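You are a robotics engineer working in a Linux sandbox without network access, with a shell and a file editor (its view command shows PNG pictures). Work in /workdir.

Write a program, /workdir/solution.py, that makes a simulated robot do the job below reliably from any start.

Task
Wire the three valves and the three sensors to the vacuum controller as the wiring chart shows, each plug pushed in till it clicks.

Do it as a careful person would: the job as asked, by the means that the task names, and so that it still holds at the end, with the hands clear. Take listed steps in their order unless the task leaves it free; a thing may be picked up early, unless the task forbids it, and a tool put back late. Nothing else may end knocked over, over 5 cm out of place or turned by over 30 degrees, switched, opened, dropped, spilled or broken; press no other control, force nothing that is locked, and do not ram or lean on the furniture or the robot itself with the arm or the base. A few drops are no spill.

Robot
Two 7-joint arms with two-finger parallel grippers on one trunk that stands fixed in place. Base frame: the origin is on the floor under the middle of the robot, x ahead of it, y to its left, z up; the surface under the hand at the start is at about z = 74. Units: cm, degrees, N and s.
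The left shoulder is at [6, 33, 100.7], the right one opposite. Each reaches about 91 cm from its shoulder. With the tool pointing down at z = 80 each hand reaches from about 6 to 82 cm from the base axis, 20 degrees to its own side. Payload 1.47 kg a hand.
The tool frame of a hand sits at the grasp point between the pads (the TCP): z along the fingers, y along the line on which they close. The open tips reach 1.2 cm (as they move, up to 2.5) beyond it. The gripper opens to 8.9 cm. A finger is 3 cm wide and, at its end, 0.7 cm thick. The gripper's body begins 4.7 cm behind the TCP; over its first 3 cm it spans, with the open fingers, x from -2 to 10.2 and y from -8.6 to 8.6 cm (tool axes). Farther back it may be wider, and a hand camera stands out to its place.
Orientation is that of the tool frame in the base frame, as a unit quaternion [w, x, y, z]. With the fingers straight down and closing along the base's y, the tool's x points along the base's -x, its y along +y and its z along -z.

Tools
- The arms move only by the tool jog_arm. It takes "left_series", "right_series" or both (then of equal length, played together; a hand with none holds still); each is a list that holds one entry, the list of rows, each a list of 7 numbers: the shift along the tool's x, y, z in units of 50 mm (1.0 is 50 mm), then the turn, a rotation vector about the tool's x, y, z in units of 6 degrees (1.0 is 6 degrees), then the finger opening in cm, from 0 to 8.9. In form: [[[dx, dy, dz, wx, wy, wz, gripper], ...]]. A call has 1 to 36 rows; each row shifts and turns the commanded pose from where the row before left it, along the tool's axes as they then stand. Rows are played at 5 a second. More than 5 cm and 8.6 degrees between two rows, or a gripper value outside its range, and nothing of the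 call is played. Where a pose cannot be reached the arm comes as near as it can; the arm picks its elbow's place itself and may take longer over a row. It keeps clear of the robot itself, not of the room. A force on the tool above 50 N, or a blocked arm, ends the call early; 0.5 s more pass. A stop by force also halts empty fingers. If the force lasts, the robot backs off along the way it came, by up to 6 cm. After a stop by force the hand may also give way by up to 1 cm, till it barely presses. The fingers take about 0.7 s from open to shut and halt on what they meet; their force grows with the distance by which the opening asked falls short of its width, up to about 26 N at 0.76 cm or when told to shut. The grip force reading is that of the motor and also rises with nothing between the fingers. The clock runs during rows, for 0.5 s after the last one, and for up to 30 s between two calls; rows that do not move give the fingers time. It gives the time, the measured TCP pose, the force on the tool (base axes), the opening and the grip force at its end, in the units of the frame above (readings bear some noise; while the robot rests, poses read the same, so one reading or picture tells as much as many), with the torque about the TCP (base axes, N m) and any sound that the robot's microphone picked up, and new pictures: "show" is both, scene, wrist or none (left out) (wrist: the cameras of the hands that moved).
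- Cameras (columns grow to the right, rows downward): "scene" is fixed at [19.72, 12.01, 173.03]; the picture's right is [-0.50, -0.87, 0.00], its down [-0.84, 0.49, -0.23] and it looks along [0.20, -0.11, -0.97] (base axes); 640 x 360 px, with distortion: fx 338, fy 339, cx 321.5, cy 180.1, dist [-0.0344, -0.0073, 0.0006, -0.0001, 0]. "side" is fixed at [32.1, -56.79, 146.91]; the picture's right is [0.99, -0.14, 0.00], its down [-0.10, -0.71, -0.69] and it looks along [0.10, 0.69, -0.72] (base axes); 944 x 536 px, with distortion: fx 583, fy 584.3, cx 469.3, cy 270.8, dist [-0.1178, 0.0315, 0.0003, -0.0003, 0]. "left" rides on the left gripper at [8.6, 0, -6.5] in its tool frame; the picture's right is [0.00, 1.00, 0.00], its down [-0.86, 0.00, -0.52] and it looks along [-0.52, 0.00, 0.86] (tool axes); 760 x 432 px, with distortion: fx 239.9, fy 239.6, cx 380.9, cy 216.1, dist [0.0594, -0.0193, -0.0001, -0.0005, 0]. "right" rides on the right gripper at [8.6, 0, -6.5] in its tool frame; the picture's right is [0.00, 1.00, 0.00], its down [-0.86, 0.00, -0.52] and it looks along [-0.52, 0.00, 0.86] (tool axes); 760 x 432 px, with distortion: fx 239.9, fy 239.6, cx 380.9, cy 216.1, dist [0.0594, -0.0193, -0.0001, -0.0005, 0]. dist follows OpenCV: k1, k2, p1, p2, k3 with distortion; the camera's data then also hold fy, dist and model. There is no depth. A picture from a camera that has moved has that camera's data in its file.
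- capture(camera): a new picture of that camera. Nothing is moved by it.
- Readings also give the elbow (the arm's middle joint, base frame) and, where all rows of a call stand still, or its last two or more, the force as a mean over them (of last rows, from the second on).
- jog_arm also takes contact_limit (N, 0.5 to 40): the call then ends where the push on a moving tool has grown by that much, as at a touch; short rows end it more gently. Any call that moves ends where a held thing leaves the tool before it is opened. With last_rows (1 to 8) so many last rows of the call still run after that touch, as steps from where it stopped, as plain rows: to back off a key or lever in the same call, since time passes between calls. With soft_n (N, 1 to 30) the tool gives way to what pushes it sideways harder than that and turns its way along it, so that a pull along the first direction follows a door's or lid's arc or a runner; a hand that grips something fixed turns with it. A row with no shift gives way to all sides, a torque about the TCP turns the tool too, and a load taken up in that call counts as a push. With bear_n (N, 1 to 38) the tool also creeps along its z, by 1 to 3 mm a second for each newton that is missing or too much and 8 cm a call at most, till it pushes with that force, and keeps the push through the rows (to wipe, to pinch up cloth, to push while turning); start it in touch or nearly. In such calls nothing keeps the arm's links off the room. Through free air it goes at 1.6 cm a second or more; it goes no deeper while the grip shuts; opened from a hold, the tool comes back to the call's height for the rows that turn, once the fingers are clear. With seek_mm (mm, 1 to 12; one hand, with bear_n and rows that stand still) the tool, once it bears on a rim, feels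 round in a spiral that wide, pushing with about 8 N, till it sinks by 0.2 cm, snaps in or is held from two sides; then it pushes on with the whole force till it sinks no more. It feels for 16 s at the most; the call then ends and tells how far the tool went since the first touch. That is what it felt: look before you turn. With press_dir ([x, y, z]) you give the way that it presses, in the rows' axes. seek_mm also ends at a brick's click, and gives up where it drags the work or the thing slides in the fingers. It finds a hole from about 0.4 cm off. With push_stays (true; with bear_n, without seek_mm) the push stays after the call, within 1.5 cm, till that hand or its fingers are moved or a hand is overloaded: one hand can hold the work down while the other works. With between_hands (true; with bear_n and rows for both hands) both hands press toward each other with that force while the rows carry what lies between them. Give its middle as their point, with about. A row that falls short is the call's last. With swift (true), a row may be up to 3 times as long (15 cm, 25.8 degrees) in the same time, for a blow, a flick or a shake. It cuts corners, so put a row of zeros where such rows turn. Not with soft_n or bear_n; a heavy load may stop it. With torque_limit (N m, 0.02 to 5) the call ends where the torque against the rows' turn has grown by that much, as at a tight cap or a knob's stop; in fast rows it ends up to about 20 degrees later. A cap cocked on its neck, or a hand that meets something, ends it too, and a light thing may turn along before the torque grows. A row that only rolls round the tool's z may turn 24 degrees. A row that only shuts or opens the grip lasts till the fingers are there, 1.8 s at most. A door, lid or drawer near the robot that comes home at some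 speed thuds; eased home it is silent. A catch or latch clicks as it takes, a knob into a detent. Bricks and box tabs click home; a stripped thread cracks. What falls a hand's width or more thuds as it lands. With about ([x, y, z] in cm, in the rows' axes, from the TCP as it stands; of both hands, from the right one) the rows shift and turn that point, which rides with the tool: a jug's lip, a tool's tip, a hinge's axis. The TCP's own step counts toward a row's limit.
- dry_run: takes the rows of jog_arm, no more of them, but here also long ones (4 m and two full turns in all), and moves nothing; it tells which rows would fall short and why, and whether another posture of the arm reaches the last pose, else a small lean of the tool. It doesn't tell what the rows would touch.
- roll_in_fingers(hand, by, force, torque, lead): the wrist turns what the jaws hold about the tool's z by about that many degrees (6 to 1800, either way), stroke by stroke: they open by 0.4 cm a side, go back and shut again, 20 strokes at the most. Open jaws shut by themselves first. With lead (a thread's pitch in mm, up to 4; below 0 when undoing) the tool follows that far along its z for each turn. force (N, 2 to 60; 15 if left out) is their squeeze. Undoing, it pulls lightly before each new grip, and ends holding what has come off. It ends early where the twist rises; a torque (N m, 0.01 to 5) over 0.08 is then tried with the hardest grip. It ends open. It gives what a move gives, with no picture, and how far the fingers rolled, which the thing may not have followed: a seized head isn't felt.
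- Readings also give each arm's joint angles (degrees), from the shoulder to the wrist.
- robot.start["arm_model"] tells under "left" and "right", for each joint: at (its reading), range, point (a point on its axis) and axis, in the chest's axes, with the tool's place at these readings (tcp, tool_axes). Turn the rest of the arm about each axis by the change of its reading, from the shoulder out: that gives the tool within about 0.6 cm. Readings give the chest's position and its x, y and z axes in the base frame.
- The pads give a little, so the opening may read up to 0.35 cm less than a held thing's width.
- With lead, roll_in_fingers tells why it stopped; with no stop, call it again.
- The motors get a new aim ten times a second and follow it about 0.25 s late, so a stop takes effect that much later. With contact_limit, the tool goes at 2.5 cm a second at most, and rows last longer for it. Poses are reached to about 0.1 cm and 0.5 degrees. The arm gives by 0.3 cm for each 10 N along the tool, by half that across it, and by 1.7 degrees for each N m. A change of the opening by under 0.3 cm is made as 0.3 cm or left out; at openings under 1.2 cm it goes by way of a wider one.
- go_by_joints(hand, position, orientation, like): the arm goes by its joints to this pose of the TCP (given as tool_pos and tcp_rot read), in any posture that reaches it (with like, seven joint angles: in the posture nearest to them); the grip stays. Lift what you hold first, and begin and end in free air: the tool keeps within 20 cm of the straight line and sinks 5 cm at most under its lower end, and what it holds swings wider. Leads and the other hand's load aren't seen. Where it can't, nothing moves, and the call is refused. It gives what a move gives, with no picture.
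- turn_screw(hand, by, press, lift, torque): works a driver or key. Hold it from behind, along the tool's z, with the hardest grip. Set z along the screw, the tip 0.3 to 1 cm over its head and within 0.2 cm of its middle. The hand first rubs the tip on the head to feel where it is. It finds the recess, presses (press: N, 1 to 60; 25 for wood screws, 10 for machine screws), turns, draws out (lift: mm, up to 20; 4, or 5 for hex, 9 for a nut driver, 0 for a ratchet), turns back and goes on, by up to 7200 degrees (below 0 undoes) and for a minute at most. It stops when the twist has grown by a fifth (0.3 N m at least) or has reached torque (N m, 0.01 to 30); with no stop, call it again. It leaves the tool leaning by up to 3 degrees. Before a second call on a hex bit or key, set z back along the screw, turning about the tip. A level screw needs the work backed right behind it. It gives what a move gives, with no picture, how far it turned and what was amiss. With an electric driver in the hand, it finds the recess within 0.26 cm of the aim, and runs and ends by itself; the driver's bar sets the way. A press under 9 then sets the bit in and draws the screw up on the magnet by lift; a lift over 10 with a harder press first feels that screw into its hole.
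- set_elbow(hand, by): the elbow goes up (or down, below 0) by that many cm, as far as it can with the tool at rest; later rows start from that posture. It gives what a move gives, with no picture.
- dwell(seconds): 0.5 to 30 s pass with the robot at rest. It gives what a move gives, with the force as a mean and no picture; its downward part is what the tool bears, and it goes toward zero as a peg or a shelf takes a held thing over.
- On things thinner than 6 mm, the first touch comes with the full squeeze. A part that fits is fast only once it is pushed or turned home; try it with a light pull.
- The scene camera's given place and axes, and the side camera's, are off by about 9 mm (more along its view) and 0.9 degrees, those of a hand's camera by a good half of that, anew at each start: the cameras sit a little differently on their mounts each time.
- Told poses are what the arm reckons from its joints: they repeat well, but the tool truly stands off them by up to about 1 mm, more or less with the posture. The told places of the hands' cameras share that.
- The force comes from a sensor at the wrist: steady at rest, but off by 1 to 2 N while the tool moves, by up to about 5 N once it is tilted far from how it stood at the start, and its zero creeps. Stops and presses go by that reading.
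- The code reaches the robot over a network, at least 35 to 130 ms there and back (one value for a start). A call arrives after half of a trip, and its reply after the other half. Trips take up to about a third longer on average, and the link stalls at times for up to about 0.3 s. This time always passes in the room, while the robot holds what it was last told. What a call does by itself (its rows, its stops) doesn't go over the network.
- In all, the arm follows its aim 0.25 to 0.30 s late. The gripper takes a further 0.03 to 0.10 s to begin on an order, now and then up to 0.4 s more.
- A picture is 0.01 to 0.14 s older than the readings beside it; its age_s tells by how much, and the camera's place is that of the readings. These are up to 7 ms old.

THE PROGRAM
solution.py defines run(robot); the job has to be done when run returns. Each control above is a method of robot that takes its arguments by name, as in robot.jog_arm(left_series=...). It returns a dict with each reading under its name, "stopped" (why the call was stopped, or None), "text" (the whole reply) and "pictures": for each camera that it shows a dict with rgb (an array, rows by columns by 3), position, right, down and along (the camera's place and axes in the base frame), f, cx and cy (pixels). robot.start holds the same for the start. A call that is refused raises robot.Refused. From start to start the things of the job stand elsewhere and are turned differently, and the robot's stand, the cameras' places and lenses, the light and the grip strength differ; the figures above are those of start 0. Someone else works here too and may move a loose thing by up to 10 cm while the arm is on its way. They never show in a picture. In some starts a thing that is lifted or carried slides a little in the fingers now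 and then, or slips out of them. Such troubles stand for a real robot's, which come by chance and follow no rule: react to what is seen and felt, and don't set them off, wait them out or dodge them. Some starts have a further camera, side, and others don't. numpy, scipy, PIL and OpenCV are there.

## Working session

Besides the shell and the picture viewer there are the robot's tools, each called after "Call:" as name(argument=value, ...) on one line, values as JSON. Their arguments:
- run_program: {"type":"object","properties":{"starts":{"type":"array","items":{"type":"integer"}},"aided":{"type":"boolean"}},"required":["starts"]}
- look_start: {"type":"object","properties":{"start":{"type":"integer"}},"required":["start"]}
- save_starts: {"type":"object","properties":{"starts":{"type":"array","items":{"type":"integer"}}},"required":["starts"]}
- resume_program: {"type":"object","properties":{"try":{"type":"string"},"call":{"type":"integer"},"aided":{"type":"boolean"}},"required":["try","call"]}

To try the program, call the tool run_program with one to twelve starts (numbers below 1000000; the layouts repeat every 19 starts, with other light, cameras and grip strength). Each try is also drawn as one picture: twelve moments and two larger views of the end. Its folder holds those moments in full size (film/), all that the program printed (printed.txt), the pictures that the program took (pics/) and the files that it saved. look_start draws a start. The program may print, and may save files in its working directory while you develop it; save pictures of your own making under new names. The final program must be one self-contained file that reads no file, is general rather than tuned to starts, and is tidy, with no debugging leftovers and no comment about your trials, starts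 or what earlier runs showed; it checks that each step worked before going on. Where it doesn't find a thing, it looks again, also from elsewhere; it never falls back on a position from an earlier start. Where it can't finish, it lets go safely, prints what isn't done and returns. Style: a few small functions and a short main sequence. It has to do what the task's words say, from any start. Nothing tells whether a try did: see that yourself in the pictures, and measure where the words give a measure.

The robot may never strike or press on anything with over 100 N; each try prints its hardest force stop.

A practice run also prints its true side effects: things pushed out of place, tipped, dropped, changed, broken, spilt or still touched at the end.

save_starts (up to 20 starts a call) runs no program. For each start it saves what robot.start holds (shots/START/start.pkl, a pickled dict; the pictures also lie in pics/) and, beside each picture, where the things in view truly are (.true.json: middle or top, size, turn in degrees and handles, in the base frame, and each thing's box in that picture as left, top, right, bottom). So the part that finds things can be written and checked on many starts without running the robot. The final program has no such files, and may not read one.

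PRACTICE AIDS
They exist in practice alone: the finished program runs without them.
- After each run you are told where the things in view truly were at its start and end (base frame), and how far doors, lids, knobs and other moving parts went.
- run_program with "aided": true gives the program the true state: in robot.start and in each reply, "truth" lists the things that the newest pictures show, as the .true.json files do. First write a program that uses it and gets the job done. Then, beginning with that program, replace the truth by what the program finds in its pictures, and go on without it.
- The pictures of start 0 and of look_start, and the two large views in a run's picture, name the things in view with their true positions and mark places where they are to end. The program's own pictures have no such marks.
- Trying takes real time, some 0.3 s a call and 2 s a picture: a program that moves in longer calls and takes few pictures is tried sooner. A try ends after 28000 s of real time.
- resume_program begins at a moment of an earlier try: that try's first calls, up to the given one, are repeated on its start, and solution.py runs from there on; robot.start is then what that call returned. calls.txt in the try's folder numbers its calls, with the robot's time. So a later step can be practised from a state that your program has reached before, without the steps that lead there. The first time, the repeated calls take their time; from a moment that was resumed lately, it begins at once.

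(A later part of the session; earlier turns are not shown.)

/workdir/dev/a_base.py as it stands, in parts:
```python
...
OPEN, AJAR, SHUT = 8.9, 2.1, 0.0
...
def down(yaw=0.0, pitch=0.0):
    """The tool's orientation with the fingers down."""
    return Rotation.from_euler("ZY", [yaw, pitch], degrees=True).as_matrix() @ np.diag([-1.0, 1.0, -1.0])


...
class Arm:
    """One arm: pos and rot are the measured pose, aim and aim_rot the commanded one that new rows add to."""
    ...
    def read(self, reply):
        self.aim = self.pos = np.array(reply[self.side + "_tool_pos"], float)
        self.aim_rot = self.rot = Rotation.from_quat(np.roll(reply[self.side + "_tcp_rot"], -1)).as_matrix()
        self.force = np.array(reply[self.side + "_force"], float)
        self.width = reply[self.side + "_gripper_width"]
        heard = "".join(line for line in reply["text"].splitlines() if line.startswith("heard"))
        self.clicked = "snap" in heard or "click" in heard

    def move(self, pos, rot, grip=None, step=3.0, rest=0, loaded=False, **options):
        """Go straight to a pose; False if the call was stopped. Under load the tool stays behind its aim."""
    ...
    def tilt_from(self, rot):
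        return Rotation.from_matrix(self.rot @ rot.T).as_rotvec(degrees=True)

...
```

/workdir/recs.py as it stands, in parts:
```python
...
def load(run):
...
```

View /workdir/v/z.png

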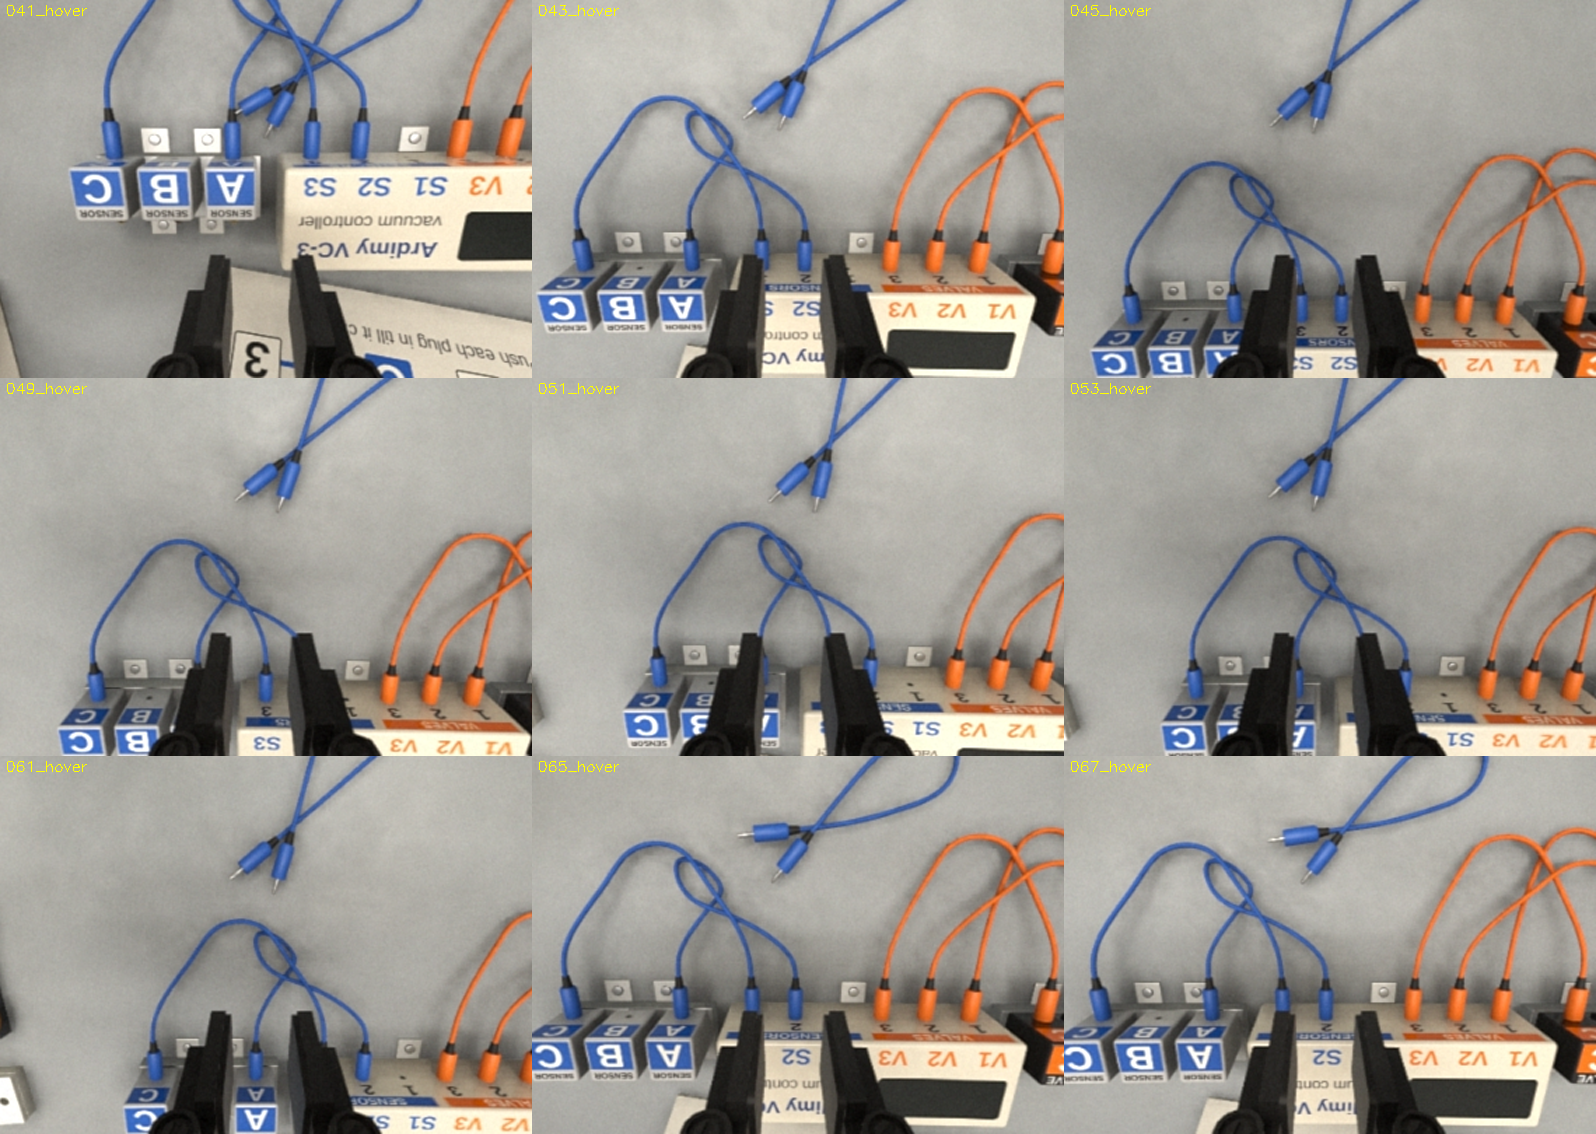

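```bash
cd /workdir && for s in 1 3 10; do echo "=== $s"; grep -v "^#" runs/014_start$s/log.txt | grep -E "PLAN|SECOND|hover|SHIFT|shifted|TOUCH|BAD|INSERT" | awk '$1<200' | sed 's/TRUE.*//' | cut -c1-150; done
```

```text
=== 1
   21 PLAN ((3 70 [-8. 10.] 18) (2 0 [-11.   5.] 1) (4 0 [-7. 25.] 22)) 4.95
   23 [003_hover] hover [-7.87 10.32] -38 crowding [0.  0.3 0.3] pin 0.00 
   47 INSERT 3 True time 76.50
   49 SECOND 3 [-3. 14.] 8
   51 [006_hover] hover [-3.25 14.41] 9 crowding [0.  0.3 0.3] pin 0.00 
   75 INSERT 1 True time 122.30
   77 PLAN ((2 0 [-11.   5.] 1) (4 0 [-7. 25.] 22)) 4.60
   79 [009_hover] hover [-11.27   5.27] -2 crowding [0.  0.3 0.3] pin 0.00 
  100 INSERT 2 True time 167.80
  102 SECOND 2 [-11.   0.] -5
  104 [012_hover] hover [-11.5    0.46] -4 crowding [4.57 4.72 5.25] pin 0.01 
  104   SHIFT grip 5.9 move [5.06 3.37] spin 45 cost 0.91 clutter 0.00
  113   shifted [5.11 3.35 0.02] 113.26 45 44.68 0.24 [ 0.2  0.1 -0.1]
  117 SECOND 2 [-6.  4.] -36
  119 [014_hover] hover [-6.39  3.9 ] -36 crowding [0.  0.3 0.3] pin 0.00 
  120   SHIFT grip 0.4 move [-4.45 -3.4 ] spin -23 cost 0.72 clutter 0.00
  128   shifted [-4.46 -3.44  0.06] 144.10 -23 -23.23 1.23 [ 0.2  0.3 -0.2]
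  132 SECOND 2 [-11.   0.] -64
  134 [016_hover] hover [-11.     0.39] -64 crowding [0.  0.3 0.3] pin 26.49 
  135   SHIFT grip 0.4 move [6.89 8.41] spin 46 cost 1.28 clutter 0.00
  144   shifted [5.84 7.26 0.02] 116.09 46 40.21 1.23 [-0.9 -0.7 -0.3]
  148 SECOND 2 [-5.  8.] -23
  150 [018_hover] hover [-5.03  7.78] -23 crowding [ 81.46 115.    42.09] pin 0.00 
  150   SHIFT grip 2.0 move [-5.57 -4.63] spin -34 cost 0.49 clutter 1.68
  158   shifted [-3.81 -4.21 -0.23] -22.17 -34 -17.30 1.23 [0.3 0.1 0.1]
  162 SECOND 2 [-9.  3.] -45
  164 [020_hover] hover [-8.95  3.17] -47 crowding [0.  0.3 0.3] pin 0.00 
  165   SHIFT grip 3.8 move [-5.55 -1.98] spin -32 cost 1.62 clutter 0.00
  173   shifted [-5.59 -2.02 -0.  ] 129.79 -32 -32.08 0.32 [ 0.2  0.4 -0.3]
  177 SECOND 2 [-17.   0.] -85
  179 [022_hover] hover [-16.6    0.19] -87 crowding [0.   1.17 0.3 ] pin 0.49 
  180   SHIFT grip 13.1 move [1.18 0.99] spin 80 cost 1.90 clutter 0.01
  189   shifted [1.34 0.93 0.12] 97.71 80 72.15 0.17 [3.  0.4 0.8]
  193 SECOND 2 [-8.  6.] -46
  195 [024_hover] hover [-7.47  6.14] -46 crowding [0.  0.3 0.3] pin 0.00 
=== 3
   21 PLAN ((3 0 [-8. 22.] 26) (4 70 [-6. 12.] 17) (2 0 [-11.   5.] 0)) 4.89
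   23 [003_hover] hover [-7.67 22.43] -28 crowding [0.  0.3 0.3] pin 0.00 
   45 INSERT 3 True time 78.80
   47 SECOND 3 [-5. 25.] 43
   49 [006_hover] hover [-5.01 24.59] 43 crowding [20.76 49.5  21.05] pin 0.00 
   49   SHIFT grip 2.0 move [-4.11  3.18] spin 25 cost 0.16 clutter 0.02
   57   shifted [-4.2   3.19  0.02] 43.23 25 25.06 1.29 [ 0.1 -0.4 -0.2]
   61 SECOND 3 [-10.  28.] 71
   63 [008_hover] hover [-9.87 27.95] 70 crowding [0.  0.3 0.3] pin 0.00 
   84 INSERT 1 True time 161.10
   86 PLAN ((0 0 [-8. 17.] 12) (2 0 [-11.   5.] 0)) 3.81
   88 [011_hover] hover [-8.11 16.68] 22 crowding [0.  0.3 0.3] pin 0.00 
  111 INSERT 0 True time 209.50
  113 SECOND 0 [-2. 11.] -13
  115 [014_hover] hover [-2.3  10.99] -11 crowding [178.45 192.9  175.68] pin 46.75 
  115   SHIFT grip 3.5 move [-5.31 -4.67] spin -40 cost 2.48 clutter 0.60
  120   pinch [-0.04  0.03  0.17] TOUCH
  123   shifted [-0.81 -0.81 -0.02] -15.01 -40 -4.98 0.59 [ 1.1  1.1 -0.5]
  127 SECOND 0 [-2. 10.] -46
  129 [016_hover] hover [-2.26  9.9 ] -40 crowding [226.08 225.6  184.98] pin 32.87 
  129   SHIFT grip 11.2 move [-1.59 -1.32] spin -38 cost 3.37 clutter 0.00
  137   shifted [-0.22 -0.22 -0.01] -16.40 -38 -2.77 0.32 [ 0.5 -0.3 -0.6]
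  141 SECOND 0 [-2. 10.] -34
  143 [018_hover] hover [-2.28 10.24] -31 crowding [217.84 219.97 180.77] pin 56.93 
  143   SHIFT grip 11.6 move [-1.34 -0.98] spin -41 cost 3.56 clutter 0.02
  151   shifted [ 0.02 -0.06 -0.04] -17.32 -41 0.00 0.32 [ 0.2 -0.2 -0.3]
  155 SECOND 0 [-2. 10.] -31
  157 [020_hover] hover [-2.16 10.25] -32 crowding [211.16 213.34 190.4 ] pin 53.14 
  157   SHIFT grip 6.6 move [-4.16 -3.85] spin -44 cost 3.88 clutter 0.00
  161 SECOND 0 [-2. 10.] -31
  163 [022_hover] hover [-2.17 10.26] -31 crowding [211.67 213.91 190.11] pin 51.54 
  163   SHIFT grip 11.3 move [-1.79 -1.29] spin -47 cost 4.19 clutter 0.00
  171   shifted [-1.77 -1.29  0.02] -19.98 -47 -46.96 0.32 [ 0.3 -0.4 -0.1]
  175 SECOND 0 [-7.  6.] -56
  177 [024_hover] hover [-6.67  6.32] -57 crowding [0.  0.3 0.3] pin 0.00 
  198 INSERT 4 True time 390.30
=== 10
   21 PLAN ((3 0 [-7. 20.] 24) (4 70 [-10.  11.] 16) (2 0 [-9.  6.] 2)) 7.59
   23 [003_hover] hover [-7.3  19.72] -5 crowding [0.  0.3 0.3] pin 0.00 
   44 INSERT 3 True time 79.80
   46 SECOND 3 [-6. 23.] 43
   48 [006_hover] hover [-6.16 23.46] 43 crowding [0.  0.3 0.3] pin 0.00 
   71 INSERT 1 True time 128.40
   73 PLAN ((4 70 [-10.  11.] 16) (2 0 [-9.  6.] 2)) 3.74
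   75 [009_hover] hover [-10.14  11.23] -20 crowding [2.3  1.98 2.86] pin 26.19 
   75   SHIFT grip 0.0 move [-10.    -8.57] spin 0 cost 0.94 clutter 0.11
   80   pinch [0.09 0.01 0.29] TOUCH
   83   shifted [-1.95 -1.69 -0.03] -19.76 0 -0.23 1.27 [1.1 0.7 0. ]
   87 PLAN ((4 70 [-12.   2.] 14) (5 0 [-12.  10.] 16)) 6.77
   89 [011_hover] hover [-11.57   2.45] -30 crowding [0.  0.3 0.3] pin 0.00 
  112 INSERT 4 True time 210.00
  114 SECOND 4 [-3. 11.] 8
  116 [014_hover] hover [-3.7 10.5] 21 crowding [174.89 218.07 132.12] pin 0.00 
  116   SHIFT grip 10.4 move [-4.59  1.26] spin 85 cost 1.09 clutter 2.28
  124   shifted [-4.57  1.23  0.01] 20.09 85 84.92 0.28 [-0.1  0.   0.2]
  128 SECOND 4 [-10.  16.] 46
  130 [016_hover] hover [-10.32  15.76] 47 crowding [1.28 1.51 1.51] pin 0.00 
  135   pinch [ 0.04 -0.04  0.9 ] TOUCH
  135   BADGRASP
  139 SECOND 4 [-10.  16.] 45
  141 [018_hover] hover [-10.24  15.81] 46 crowding [0.62 0.95 0.95] pin 0.00 
  141   SHIFT grip 7.8 move [-4.91 -0.35] spin 43 cost 1.96 clutter 0.00
  149   shifted [-4.89 -0.3   0.02] 57.54 43 42.90 0.32 [ 0.4  0.2 -0.1]
  153 SECOND 4 [-17.  16.] 69
  155 [020_hover] hover [-16.91  15.95] 71 crowding [5.71 7.15 4.66] pin 33.34 
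  155   SHIFT grip 5.2 move [ 7.89 -3.22] spin -56 cost 1.67 clutter 0.00
  163   shifted [ 7.88 -3.23 -0.05] 75.10 -56 -56.29 0.32 [-0.5  0.6  0. ]
  167 SECOND 4 [-6. 12.] 13
  169 [022_hover] hover [-6.49 12.3 ] 13 crowding [0.68 0.36 2.32] pin 0.00 
  191 INSERT 0 True time 399.70
  193 PLAN ((5 0 [-21.  16.] 18)) 4.25
  195 [025_hover] hover [-20.85  16.25] -22 crowding [0.  0.3 0.3] pin 0.00 
```

```bash
cd /workdir && python3 recs.py 014_start1 4 1.1 crop=200,40,560,300 12 14 16 18 20 22 24 && cp v/z.png v/z1.png && python3 recs.py 014_start3 4 1.1 crop=200,40,560,300 11 14 16 22 && cp v/z.png v/z2.png && python3 recs.py 014_start10 4 1.1 crop=200,40,560,300 9 11 14 16 18 20 22 25 && python3 -c "
import cv2,numpy as np
cv2.imwrite('v/z.png',np.vstack([cv2.imread('v/z1.png'),cv2.imread('v/z2.png'),cv2.imread('v/z.png')]))"
```

```text
(no output)
```

View /workdir/v/z.png

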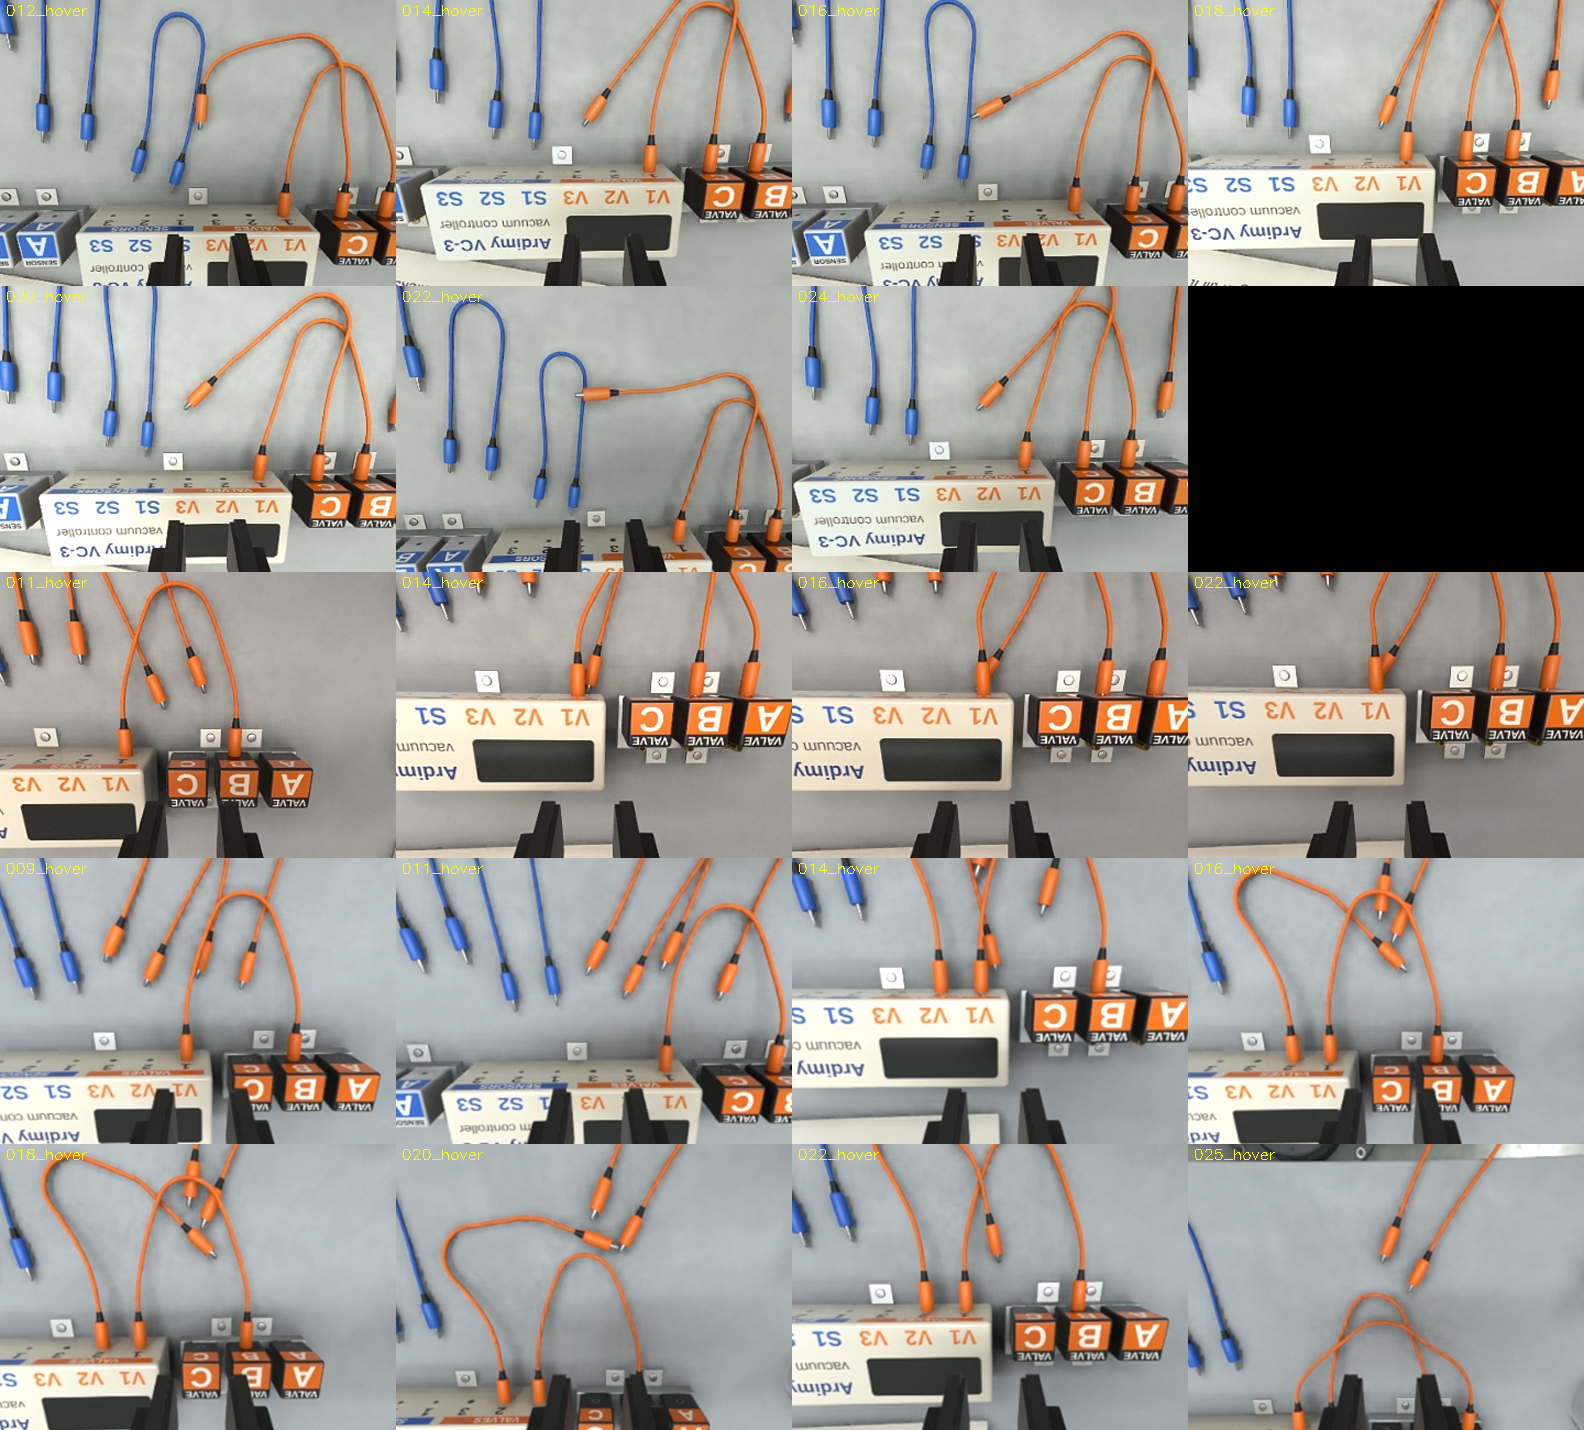

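```bash
cd /workdir && grep -h "  turn" runs/01[34]_start*/log.txt | grep -v "^#" | cut -c1-80 | head -40; echo; sed -n '/ 115 /,/ 175 /p' runs/014_start3/log.txt | grep -v "plug score\|> stopped" | cut -c1-170; python3 - <<'E'
import pickle
s=pickle.load(open('/workdir/shots/0/start.pkl','rb'))
for side in ('left','right'):
    m=s['arm_model'][side]
    print(m if not isinstance(m,dict) else {k:(v if k!='joints' else [(j['at'],j['range']) for j in v]) for k,v in m.items()})
E
```

```text
  105   turn -66.73 [ 4.07  5.99 38.45]
  120   turn -36.32 [ 1.5   3.5  12.01]
  135   turn -64.45 [ 4.19  5.35 36.07]
  136   turn -64.45 [ 4.62  4.94 35.7 ]
  165   turn -46.82 [ 2.48  4.58 21.44]
  180   turn -87.40 [ 6.28  6.07 56.31]
  181   turn -82.50 [ 5.97  6.29 51.42]
  130   turn -25.00 [1.   3.42 8.6 ]
  144   turn -21.25 [0.38 2.03 3.92]
  158   turn -26.79 [ 1.34  4.64 11.31]

  115 [014_hover] hover [-2.3  10.99] -11 crowding [178.45 192.9  175.68] pin 46.75 TRUE [-0.01  0.04 -0.05] dyaw -3 tilt 90
  115   SHIFT grip 3.5 move [-5.31 -4.67] spin -40 cost 2.48 clutter 0.60
# 116   turn -15.00 [-0.13 -0.1  -0.01]
# 120       stop: stopped in row 9 (left hand): the force on the tool changed by as much as was asked; the commanded pose now lies on the 
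  120   pinch [-0.04  0.03  0.17] TOUCH
  121   width 0.59 [ 0.1 -0.4  0. ]
  123   shifted [-0.81 -0.81 -0.02] -15.01 -40 -4.98 0.59 [ 1.1  1.1 -0.5]
  127 [015_survey] survey 1 (0 1 3) [1.   1.   0.99] 
  127   plugs 3 3 (([-10.85   0.47] 1) ([-11.     5.07] 0) ([-2.23  9.8 ] -46)) 
  127   pairs ((0 3) (1 2)) [ 3.98 22.  ] margin 28.02
  127 SECOND 0 [-2. 10.] -46
  129 [016_hover] hover [-2.26  9.9 ] -40 crowding [226.08 225.6  184.98] pin 32.87 TRUE [ 0.03  0.2  -0.05] dyaw 6 tilt 90
  129   SHIFT grip 11.2 move [-1.59 -1.32] spin -38 cost 3.37 clutter 0.00
  130   turn -25.00 [1.   3.42 8.6 ]
  134   pinch [ 0.04 -0.   -0.04] 
  135   width 0.32 [ 0.4  0.  -0.2]
  137   shifted [-0.22 -0.22 -0.01] -16.40 -38 -2.77 0.32 [ 0.5 -0.3 -0.6]
  141 [017_survey] survey 2 (0 1 3) [1.   1.   0.99] 
  141   plugs 3 3 (([-10.78   5.07] 0) ([-10.66   0.46] -2) ([-2.12 10.13] -34)) 
  141   pairs ((0 3) (1 2)) [ 2.24 22.  ] margin 29.76
  141 SECOND 0 [-2. 10.] -34
  143 [018_hover] hover [-2.28 10.24] -31 crowding [217.84 219.97 180.77] pin 56.93 TRUE [0.15 0.09 0.05] dyaw -3 tilt 90
  143   SHIFT grip 11.6 move [-1.34 -0.98] spin -41 cost 3.56 clutter 0.02
  144   turn -21.25 [0.38 2.03 3.92]
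  148   pinch [-0.01 -0.09  0.11] 
  149   width 0.32 [ 0.2  0.1 -0.2]
  151   shifted [ 0.02 -0.06 -0.04] -17.32 -41 0.00 0.32 [ 0.2 -0.2 -0.3]
  155 [019_survey] survey 3 (0 1 3) [1. 1. 1.] 
  155   plugs 3 3 (([-10.83   0.49] 0) ([-10.79   5.1 ] 0) ([-2.06 10.2 ] -31)) 
  155   pairs ((0 3) (1 2)) [ 2.6 22. ] margin 29.40
  155 SECOND 0 [-2. 10.] -31
  157 [020_hover] hover [-2.16 10.25] -32 crowding [211.16 213.34 190.4 ] pin 53.14 TRUE [ 0.06  0.01 -0.05] dyaw -3 tilt 90
  157   SHIFT grip 6.6 move [-4.16 -3.85] spin -44 cost 3.88 clutter 0.00
  158   turn -26.79 [ 1.34  4.64 11.31]
  161 [021_survey] survey 4 (0 1 3) [0.99 1.   1.  ] 
  161   plugs 3 3 (([-10.83   5.04] 0) ([-10.81   0.44] 0) ([-1.99 10.13] -31)) 
  161   pairs ((0 3) (1 2)) [ 2.66 -0.18] margin 51.52
  161 SECOND 0 [-2. 10.] -31
  163 [022_hover] hover [-2.17 10.26] -31 crowding [211.67 213.91 190.11] pin 51.54 TRUE [ 0.07  0.01 -0.05] dyaw -4 tilt 90
  163   SHIFT grip 11.3 move [-1.79 -1.29] spin -47 cost 4.19 clutter 0.00
# 164   turn -20.00 [-0.25 -0.07  0.02]
  168   pinch [0.03 0.02 0.01] 
  169   width 0.32 [ 0.4 -0.1  0. ]
  171   shifted [-1.77 -1.29  0.02] -19.98 -47 -46.96 0.32 [ 0.3 -0.4 -0.1]
  175 [023_survey] survey 5 (0 1 3) [0.99 0.99 1.  ] 
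{'at': [45.46, -30.96, -23.21, 117.66, -11.64, 91.13, -154.95], 'range': [[-175.0, 175.0], [-116.0, 118.0], [-175.0, 175.0], [-3.0, 181.0], [-175.0, 175.0], [-95.0, 178.0], [-175.0, 175.0]], 'point': [[6.0, 33.0, 0.0], [6.0, 33.0, 0.0], [-4.57, 43.74, 25.13], [-0.19, 42.24, 27.61], [31.36, 29.25, 35.91], [31.36, 29.25, 35.91], [38.25, 26.02, 26.21]], 'axis': [[0.0, 0.0, -1.0], [0.7128, 0.7014, 0.0], [0.3608, -0.3666, -0.8576], [0.4181, 0.8855, -0.2027], [-0.9059, 0.423, -0.0207], [0.4231, 0.9061, -0.0011], [-0.0004, 0.0013, 1.0]], 'slides': [False, False, False, False, False, False, False], 'tcp': [38.25, 26.0, 11.23], 'tool_axes': [[-1.0, -0.0003, -0.0004], [-0.0003, 1.0, -0.0014], [0.0004, -0.0013, -1.0]]}
{'at': [45.39, -8.94, -16.18, 112.17, -2.57, 76.26, -149.97], 'range': [[-175.0, 175.0], [-116.0, 118.0], [-175.0, 175.0], [-3.0, 181.0], [-175.0, 175.0], [-95.0, 178.0], [-175.0, 175.0]], 'point': [[6.0, -33.0, 0.0], [6.0, -33.0, 0.0], [2.8, -36.24, 28.94], [7.34, -33.72, 29.73], [37.92, -16.47, 29.22], [37.92, -16.47, 29.22], [44.53, -12.66, 19.54]], 'axis': [[0.0, 0.0, 1.0], [-0.7119, 0.7023, 0.0], [-0.1091, -0.1106, 0.9879], [-0.4903, 0.8705, 0.0433], [0.8419, 0.4859, -0.2346], [-0.5, 0.866, -0.0003], [0.0027, 0.0012, -1.0]], 'slides': [False, False, False, False, False, False, False], 'tcp': [44.57, -12.64, 4.56], 'tool_axes': [[-1.0, 0.0005, -0.0027], [0.0005, 1.0, 0.0012], [0.0027, 0.0012, -1.0]]}
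```

```bash
cd /workdir && cat dev/a_base.py > solution.py && cat >> solution.py <<'E'

def run(robot):
    np.set_printoptions(precision=0, suppress=True, linewidth=200)
    R = Arm(robot, 'right'); R.move([30, -42, 102], down(), OPEN)
    a = Arm(robot, 'left')
    def st(tag):
        r = robot.dwell(seconds=0.5); a.read(r)
        print(tag, 'pos', a.pos, 'yaw', a.tilt_from(down()), 'elbow', np.array(r['left_elbow']), 'q', np.array(r['left_joint angles']))
    a.move([30, 42, 102], down(), OPEN); st('park')
    for P in ([45, 5, 96], [36, 20, 96]):
        a.move(P, down(), AJAR); st('at')
        a.move(P, down(-80)); st(' cw')
        a.move(P, down(-80)); st(' cw again')
        a.move(P, down(0)); st(' back')
        for by in (-6, -6, -6):
            try:
                r = robot.set_elbow(hand='left', by=by); a.read(r); print([l for l in r['text'].splitlines() if not l.startswith(('left', 'right', 'chest', 'time'))])
            except robot.Refused as e: print(e)
            st(' elbow')
            a.move(P, down(-80)); st('  cw')
            a.move(np.array(P) - 19 * Z, a.rot, step=0.5); st('  low')
            a.move(P, a.rot, step=0.6)
            a.move(P, down(0)); st('  back')
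        a.move(P, down(150)); st(' ccw')
        a.move(P, down(0)); st(' back')
        a.move([30, 42, 102], down(), OPEN); st('park')
E
sed -i 's/np.array(P) - 19 \* Z/np.array(P) - 14 * Z/' solution.py
```

```text
(no output)
```

Call:
run_program(starts=[0])

```text
start 0: the program ran to its end; ended at 203 s after 85 calls; force stops 0; side effects: none; picture: runs/015_start0/film.png
truly, at the start (base frame, cm): orange lead middle [31.5, 13.6, 74.5]; orange plug middle [40.6, 11.0, 74.6], turned 64.0 degrees; orange plug middle [38.6, 7.6, 74.6], turned 63.0 degrees; orange lead middle [33.6, 18.9, 74.3]; orange plug middle [42.6, 21.6, 74.6], turned 96.0 degrees; orange plug middle [42.8, 18.0, 74.6], turned 98.0 degrees; orange lead middle [31.5, 34.5, 74.3]; orange plug middle [40.9, 33.7, 74.6], turned 71.0 degrees; orange plug middle [39.4, 29.4, 74.6], turned 71.0 degrees; blue lead middle [38.6, -0.2, 74.3]; blue plug middle [48.1, 2.0, 74.6], turned 89.0 degrees; blue plug middle [48.0, -2.6, 74.6], turned 89.0 degrees; blue lead middle [30.3, -5.9, 74.3]; blue plug middle [40.0, -6.5, 74.6], turned 73.0 degrees; blue plug middle [38.7, -10.9, 74.6], turned 73.0 degrees; blue lead middle [37.0, -22.0, 74.3]
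truly, at the end (base frame, cm): orange lead middle [31.5, 13.6, 74.5]; orange plug middle [40.6, 11.0, 74.6], turned 64.0 degrees; orange plug middle [38.6, 7.6, 74.6], turned 63.0 degrees; orange lead middle [33.6, 18.9, 74.3]; orange plug middle [42.6, 21.6, 74.6], turned 96.0 degrees; orange plug middle [42.8, 18.0, 74.6], turned 98.0 degrees; orange lead middle [31.5, 34.5, 74.3]; orange plug middle [40.9, 33.7, 74.6], turned 71.0 degrees; orange plug middle [39.4, 29.4, 74.6], turned 71.0 degrees; blue lead middle [38.6, -0.2, 74.3]; blue plug middle [48.1, 2.0, 74.6], turned 89.0 degrees; blue plug middle [48.0, -2.6, 74.6], turned 89.0 degrees; blue lead middle [30.3, -5.9, 74.3]; blue plug middle [40.0, -6.5, 74.6], turned 73.0 degrees; blue plug middle [38.7, -10.9, 74.6], turned 73.0 degrees; blue lead middle [37.0, -22.0, 74.3]
19.  -86.   99. -176.]
  back pos [45.  5. 96.] yaw [ 0. -0.  0.] elbow [ 33.  43. 107.] q [-30.  82. 114. 109. -74. 110. -96.]
 ccw pos [45.  5. 96.] yaw [  0.   0. 150.] elbow [ 30.  44. 114.] q [-36.  66. 106. 110. -62.  96.  49.]
 back pos [45.  5. 96.] yaw [ 0. -0.  0.] elbow [ 33.  43. 107.] q [-30.  82. 114. 109. -74. 110. -96.]
park pos [ 30.  42. 102.] yaw [ 0.  0. -0.] elbow [10. 62. 99.] q [ -89.  101.  145.  135.  -52.  135. -123.]
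at pos [36. 20. 96.] yaw [0. 0. 0.] elbow [ 23.  57. 105.] q [-63.  87. 125. 137. -61. 110. -99.]
 cw pos [36. 20. 96.] yaw [ -0.  -0. -80.] elbow [ 27.  54. 100.] q [ -54.   99.  129.  136.  -66.  122. -174.]
 cw again pos [36. 20. 96.] yaw [  0.  -0. -80.] elbow [ 27.  54. 100.] q [ -54.   98.  129.  136.  -66.  122. -174.]
 back pos [36. 20. 96.] yaw [-0.  0. -0.] elbow [ 23.  57. 106.] q [ -63.   86.  124.  137.  -61.  110. -100.]
[]
 elbow pos [36. 20. 96.] yaw [-0.  0. -0.] elbow [ 27.  54. 100.] q [-54.  98. 128. 136. -66. 122. -94.]
  cw pos [36. 20. 96.] yaw [  0.   0. -80.] elbow [29. 52. 96.] q [ -48.  105.  132.  135.  -69.  130. -170.]
  low pos [36. 20. 86.] yaw [  0.   0. -80.] elbow [25. 53. 89.] q [ -57.  118.  117.  146.  -85.  128. -176.]
  back pos [36. 20. 96.] yaw [0. 0. 0.] elbow [ 23.  57. 105.] q [-63.  86. 125. 137. -61. 110. -99.]
[]
 elbow pos [36. 20. 96.] yaw [0. 0. 0.] elbow [ 27.  54. 100.] q [-54.  98. 129. 136. -66. 122. -94.]
  cw pos [36. 20. 96.] yaw [  0.  -0. -80.] elbow [28. 52. 97.] q [ -48.  105.  132.  135.  -68.  130. -170.]
  low pos [36. 20. 86.] yaw [  0.   0. -80.] elbow [25. 53. 89.] q [ -56.  118.  117.  146.  -85.  128. -176.]
  back pos [36. 20. 96.] yaw [ 0.  0. -0.] elbow [ 23.  57. 106.] q [-63.  86. 124. 137. -61. 110. -99.]
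[]
 elbow pos [36. 20. 96.] yaw [ 0.  0. -0.] elbow [ 27.  54. 100.] q [-54.  98. 128. 136. -66. 122. -94.]
  cw pos [36. 20. 96.] yaw [ -0.  -0. -80.] elbow [28. 52. 97.] q [ -48.  105.  132.  135.  -69.  130. -170.]
  low pos [36. 20. 86.] yaw [ -0.  -0. -80.] elbow [25. 53. 89.] q [ -57.  118.  117.  146.  -85.  128. -176.]
  back pos [36. 20. 96.] yaw [0. 0. 0.] elbow [ 23.  57. 106.] q [-63.  86. 124. 137. -61. 110. -99.]
 ccw pos [36. 20. 96.] yaw [  0.  -0. 150.] elbow [ 13.  56. 118.] q [-83.  59. 124. 140. -45.  85.  35.]
 back pos [36. 20. 96.] yaw [-0. -0.  0.] elbow [ 23.  57. 105.] q [-63.  87. 125. 138. -61. 110. -99.]
park pos [ 30.  42. 102.] yaw [-0.  0. -0.] elbow [ 9. 63. 99.] q [ -89.  102.  145.  136.  -52.  135. -124.]
```

```bash
cd /workdir && head -24 runs/015_start0/printed.txt | cut -c1-150
```

```text
park pos [ 30.  42. 102.] yaw [-0.  0.  0.] elbow [-11.  50. 118.] q [  39.  -62.  -37.  143.  -32.   93. -163.]
at pos [45.  5. 96.] yaw [0. 0. 0.] elbow [ 11.  29. 130.] q [  67.    3.  -32.  116.    2.   62. -146.]
 cw pos [45.  5. 96.] yaw [  0.   0. -80.] elbow [ 34.  42. 105.] q [ -27.   86.  117.  108.  -77.  115. -176.]
 cw again pos [45.  5. 96.] yaw [  0.   0. -80.] elbow [ 34.  42. 105.] q [ -27.   86.  117.  108.  -77.  114. -175.]
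 back pos [45.  5. 96.] yaw [ 0. -0. -0.] elbow [ 33.  43. 107.] q [-30.  81. 114. 109. -73. 109. -97.]
[]
 elbow pos [45.  5. 96.] yaw [-0. -0. -0.] elbow [ 35.  40. 101.] q [-23.  95. 123. 108. -84. 123. -94.]
  cw pos [45.  5. 96.] yaw [  0.  -0. -80.] elbow [ 35.  40. 100.] q [ -22.   96.  125.  108.  -85.  125. -174.]
  low pos [45.  5. 82.] yaw [  0.   0. -79.] elbow [ 33.  45. 100.] q [ -34.   92.  101.  119.  -87.  101. -175.]
  back pos [45.  5. 96.] yaw [0. 0. 0.] elbow [ 33.  44. 109.] q [-31.  78. 112. 109. -71. 106. -97.]
[]
 elbow pos [45.  5. 96.] yaw [0. 0. 0.] elbow [ 35.  41. 102.] q [-24.  92. 121. 108. -81. 120. -94.]
  cw pos [45.  5. 96.] yaw [ -0.   0. -80.] elbow [ 35.  40. 101.] q [ -22.   95.  124.  108.  -84.  123. -174.]
  low pos [45.  5. 83.] yaw [ -0.   0. -79.] elbow [ 33.  45. 100.] q [ -34.   93.  102.  118.  -87.  101. -175.]
  back pos [45.  5. 96.] yaw [ 0.  0. -0.] elbow [ 32.  44. 109.] q [-32.  77. 111. 109. -70. 105. -98.]
[]
 elbow pos [45.  5. 96.] yaw [ 0.  0. -0.] elbow [ 35.  41. 103.] q [-25.  91. 121. 108. -81. 120. -94.]
  cw pos [45.  5. 96.] yaw [ -0.   0. -80.] elbow [ 35.  40. 101.] q [ -23.   94.  123.  108.  -83.  123. -174.]
  low pos [45.  5. 82.] yaw [ -0.   0. -79.] elbow [ 33.  46. 101.] q [ -35.   91.   99.  119.  -86.   99. -176.]
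  back pos [45.  5. 96.] yaw [ 0. -0.  0.] elbow [ 33.  43. 107.] q [-30.  82. 114. 109. -74. 110. -96.]
 ccw pos [45.  5. 96.] yaw [  0.   0. 150.] elbow [ 30.  44. 114.] q [-36.  66. 106. 110. -62.  96.  49.]
 back pos [45.  5. 96.] yaw [ 0. -0.  0.] elbow [ 33.  43. 107.] q [-30.  82. 114. 109. -74. 110. -96.]
park pos [ 30.  42. 102.] yaw [ 0.  0. -0.] elbow [10. 62. 99.] q [ -89.  101.  145.  135.  -52.  135. -123.]
at pos [36. 20. 96.] yaw [0. 0. 0.] elbow [ 23.  57. 105.] q [-63.  87. 125. 137. -61. 110. -99.]
```

```bash
cd /workdir && sed -n '118,122p' runs/014_start1/calls.txt | cut -c1-150; cat dev/a_base.py > solution.py && cat >> solution.py <<'E'

def run(robot):
    np.set_printoptions(precision=0, suppress=True, linewidth=200)
    a = Arm(robot, 'left')
    def st(tag):
        r = robot.dwell(seconds=0.5); a.read(r)
        print(tag, 'pos', a.pos, 'yaw', a.tilt_from(down()), 'elbow', np.array(r['left_elbow']), 'q', np.array(r['left_joint angles']))
    st('now')
    P = a.pos.copy()
    for dx in (0, -6, -12):
        Q = P + [dx, 0, 0]
        a.move(Q, down(-60)); st('cw')
        a.move(Q, down(0)); st(' back')
    a.move(Q, down(-60)); st('cw')
    r = robot.set_elbow(hand='left', by=-4); a.read(r); st('elbow')
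    a.move(Q, down(-60)); st('cw')
    a.move(Q, down(0)); st(' back')
    r = robot.set_elbow(hand='left', by=-4); a.read(r); st('elbow')
    a.move(Q, down(-60)); st('cw')
    a.move(Q, down(0)); st(' back')
    r = robot.set_elbow(hand='left', by=30); a.read(r); st('elbow up')
    a.move(Q + [0, 20, 0], down(0)); st('out')
    a.move(Q + [0, 20, 0], down(-45)); st('out cw')
    a.move(Q, down(-60)); st('cw')
    a.move(Q - 14 * Z, down(-60)); st('low')
    a.move(Q, down(0)); st(' back')
    r = robot.set_elbow(hand='left', by=30); a.read(r); st('elbow up')
E
```

```text
118 214.7 s jog_arm
119 214.7 s capture
120 216.6 s jog_arm
121 222.1 s jog_arm
122 223.1 s jog_arm
```

Call:
resume_program(try="014_start1", call=120, aided=true)

```text
start 1: the program ran to its end; ended at 274 s after 41 calls; force stops 0; side effects: none; picture: runs/016_start1/film.png
truly, at the start (base frame, cm): orange lead middle [37.7, 4.5, 74.3]; orange plug middle [47.0, 6.3, 74.6], turned 87.0 degrees; orange plug middle [46.8, 1.7, 74.6], turned 87.0 degrees; orange lead middle [44.5, 18.8, 74.3]; orange plug middle [53.2, 15.0, 74.6], turned 53.0 degrees; orange plug middle [50.4, 11.4, 74.6], turned 53.0 degrees; orange lead middle [41.9, 27.8, 74.3]; orange plug middle [51.0, 30.5, 74.6], turned 93.0 degrees; orange plug middle [51.2, 25.9, 74.6], turned 93.0 degrees; blue lead middle [44.3, -1.4, 74.3]; blue plug middle [54.1, -1.5, 74.6], turned 72.0 degrees; blue plug middle [52.7, -5.8, 74.6], turned 72.0 degrees; blue lead middle [39.3, -11.5, 74.3]; blue plug middle [49.0, -11.1, 74.6], turned 79.0 degrees; blue plug middle [48.0, -15.6, 74.6], turned 79.0 degrees; blue lead middle [29.5, -19.7, 74.2]
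truly, at the end (base frame, cm): orange lead middle [46.3, 14.1, 75.3]; orange plug middle [56.8, 16.8, 77.6], turned 90.0 degrees; orange plug middle [51.9, 4.9, 74.7], turned 53.0 degrees; orange lead middle [48.0, 16.0, 76.0]; orange plug middle [56.7, 21.5, 77.6], turned 90.0 degrees; orange plug middle [56.8, 10.5, 77.6], turned 90.0 degrees; orange lead middle [41.9, 27.8, 74.3]; orange plug middle [51.0, 30.5, 74.6], turned 93.0 degrees; orange plug middle [51.2, 25.9, 74.6], turned 93.0 degrees; blue lead middle [43.9, -2.7, 74.3]; blue plug middle [53.9, -1.8, 74.7], turned 81.0 degrees; blue plug middle [52.7, -5.9, 74.7], turned 77.0 degrees; blue lead middle [39.3, -11.5, 74.3]; blue plug middle [49.0, -11.1, 74.6], turned 79.0 degrees; blue plug middle [48.0, -15.6, 74.6], turned 79.0 degrees; blue lead middle [29.5, -19.7, 74.2]
now pos [53.  5. 96.] yaw [  0.   4. -24.] elbow [ 18.  25. 127.] q [-146.  -19.  175.   93.    2.   72. -175.]
cw pos [53.  5. 96.] yaw [  0.   4. -24.] elbow [ 18.  25. 127.] q [-146.  -19.  175.   93.    3.   72. -175.]
 back pos [53.  5. 96.] yaw [ 0. -0. -0.] elbow [ 16.  24. 127.] q [-128.  -17.  156.   98.    7.   66. -155.]
cw pos [51.  5. 96.] yaw [  0.   0. -26.] elbow [ 15.  27. 128.] q [-144.  -11.  176.  104.    1.   65. -175.]
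 back pos [47.  5. 96.] yaw [-0. -0. -0.] elbow [ 12.  28. 129.] q [-125.   -6.  158.  111.    3.   63. -149.]
cw pos [44.  5. 96.] yaw [  2.  -1. -33.] elbow [ 10.  30. 130.] q [-120.   -1.  157.  117.   -2.   62. -175.]
 back pos [41.  5. 96.] yaw [ 0. -0. -0.] elbow [  9.  31. 130.] q [-116.    3.  155.  121.   -2.   62. -140.]
cw pos [41.  5. 96.] yaw [  0.  -0. -60.] elbow [ 20.  41. 126.] q [ -50.   33.  101.  119.  -34.   71. -175.]
elbow pos [41.  5. 96.] yaw [  0.   0. -60.] elbow [ 24.  44. 122.] q [ -46.   45.  102.  118.  -45.   79. -167.]
cw pos [41.  5. 96.] yaw [  0.  -0. -60.] elbow [ 24.  44. 122.] q [ -46.   45.  102.  118.  -45.   79. -167.]
 back pos [41.  5. 96.] yaw [-0.  0.  0.] elbow [ 19.  41. 126.] q [ -51.   32.  100.  120.  -33.   70. -116.]
elbow pos [41.  5. 96.] yaw [-0.  0.  0.] elbow [ 23.  44. 123.] q [ -46.   44.  102.  118.  -43.   78. -109.]
cw pos [41.  5. 96.] yaw [ -0.   0. -60.] elbow [ 27.  45. 118.] q [ -43.   56.  105.  117.  -53.   86. -162.]
 back pos [41.  5. 96.] yaw [0. 0. 0.] elbow [ 23.  43. 123.] q [ -46.   44.  102.  118.  -44.   78. -108.]
elbow up pos [41.  5. 96.] yaw [0. 0. 0.] elbow [ 11.  33. 130.] q [ -78.    6.  118.  121.   -7.   62. -136.]
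out pos [41. 25. 96.] yaw [0. 0. 0.] elbow [  6.  49. 126.] q [-104.   37.  126.  136.  -31.   70. -140.]
out cw pos [41. 25. 96.] yaw [  0.  -0. -45.] elbow [ 11.  55. 120.] q [ -90.   53.  119.  135.  -45.   81. -174.]
cw pos [41.  5. 96.] yaw [ -0.  -0. -60.] elbow [ 24.  44. 122.] q [ -46.   46.  103.  118.  -45.   79. -167.]
low pos [41.  5. 82.] yaw [  0.   0. -60.] elbow [ 27.  43. 119.] q [ -38.   50.   83.  127.  -59.   63. -161.]
 back pos [41.  5. 96.] yaw [0. 0. 0.] elbow [ 20.  41. 126.] q [ -50.   33.  101.  119.  -34.   71. -115.]
elbow up pos [41.  5. 96.] yaw [0. 0. 0.] elbow [ 13.  35. 130.] q [ -62.   13.  104.  121.  -14.   63. -130.]
```

```bash
cd /workdir && cat dev/a_base.py > solution.py && cat >> solution.py <<'E'

def run(robot):
    np.set_printoptions(precision=0, suppress=True, linewidth=200)
    A = [Arm(robot, 'left'), Arm(robot, 'right')]
    for a, s in zip(A, (1, -1)): a.move([30, 42 * s, 102], down(), OPEN)
    for a, s, by in zip(A, (1, -1), (-8, -12)):
        def st(tag):
            r = robot.dwell(seconds=0.5); a.read(r)
            print(tag, a.pos, 'yaw', a.tilt_from(down()), 'elbow', np.array(r[a.side + '_elbow']), 'q', np.array(r[a.side + '_joint angles']))
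        st('park')
        a.read(robot.set_elbow(hand=a.side, by=by)); st('elbow')
        rng = np.random.default_rng(0)
        for k in range(14):
            P = np.array([rng.uniform(30, 60), s * rng.uniform(-8, 38), 96])
            t = [-60, 0, 70, -40, 160][k % 5]
            a.move([42, 13 * s, 101], down(), AJAR)
            if k % 4 == 0: st('survey')
            a.move(P, down(t * s))
            a.move(P - 12 * Z, down(t * s)); st('  %d %s' % (t, P))
            a.move(P, a.rot)
        a.move([30, 42 * s, 102], down(), OPEN); st('park')
E
```

```text
(no output)
```

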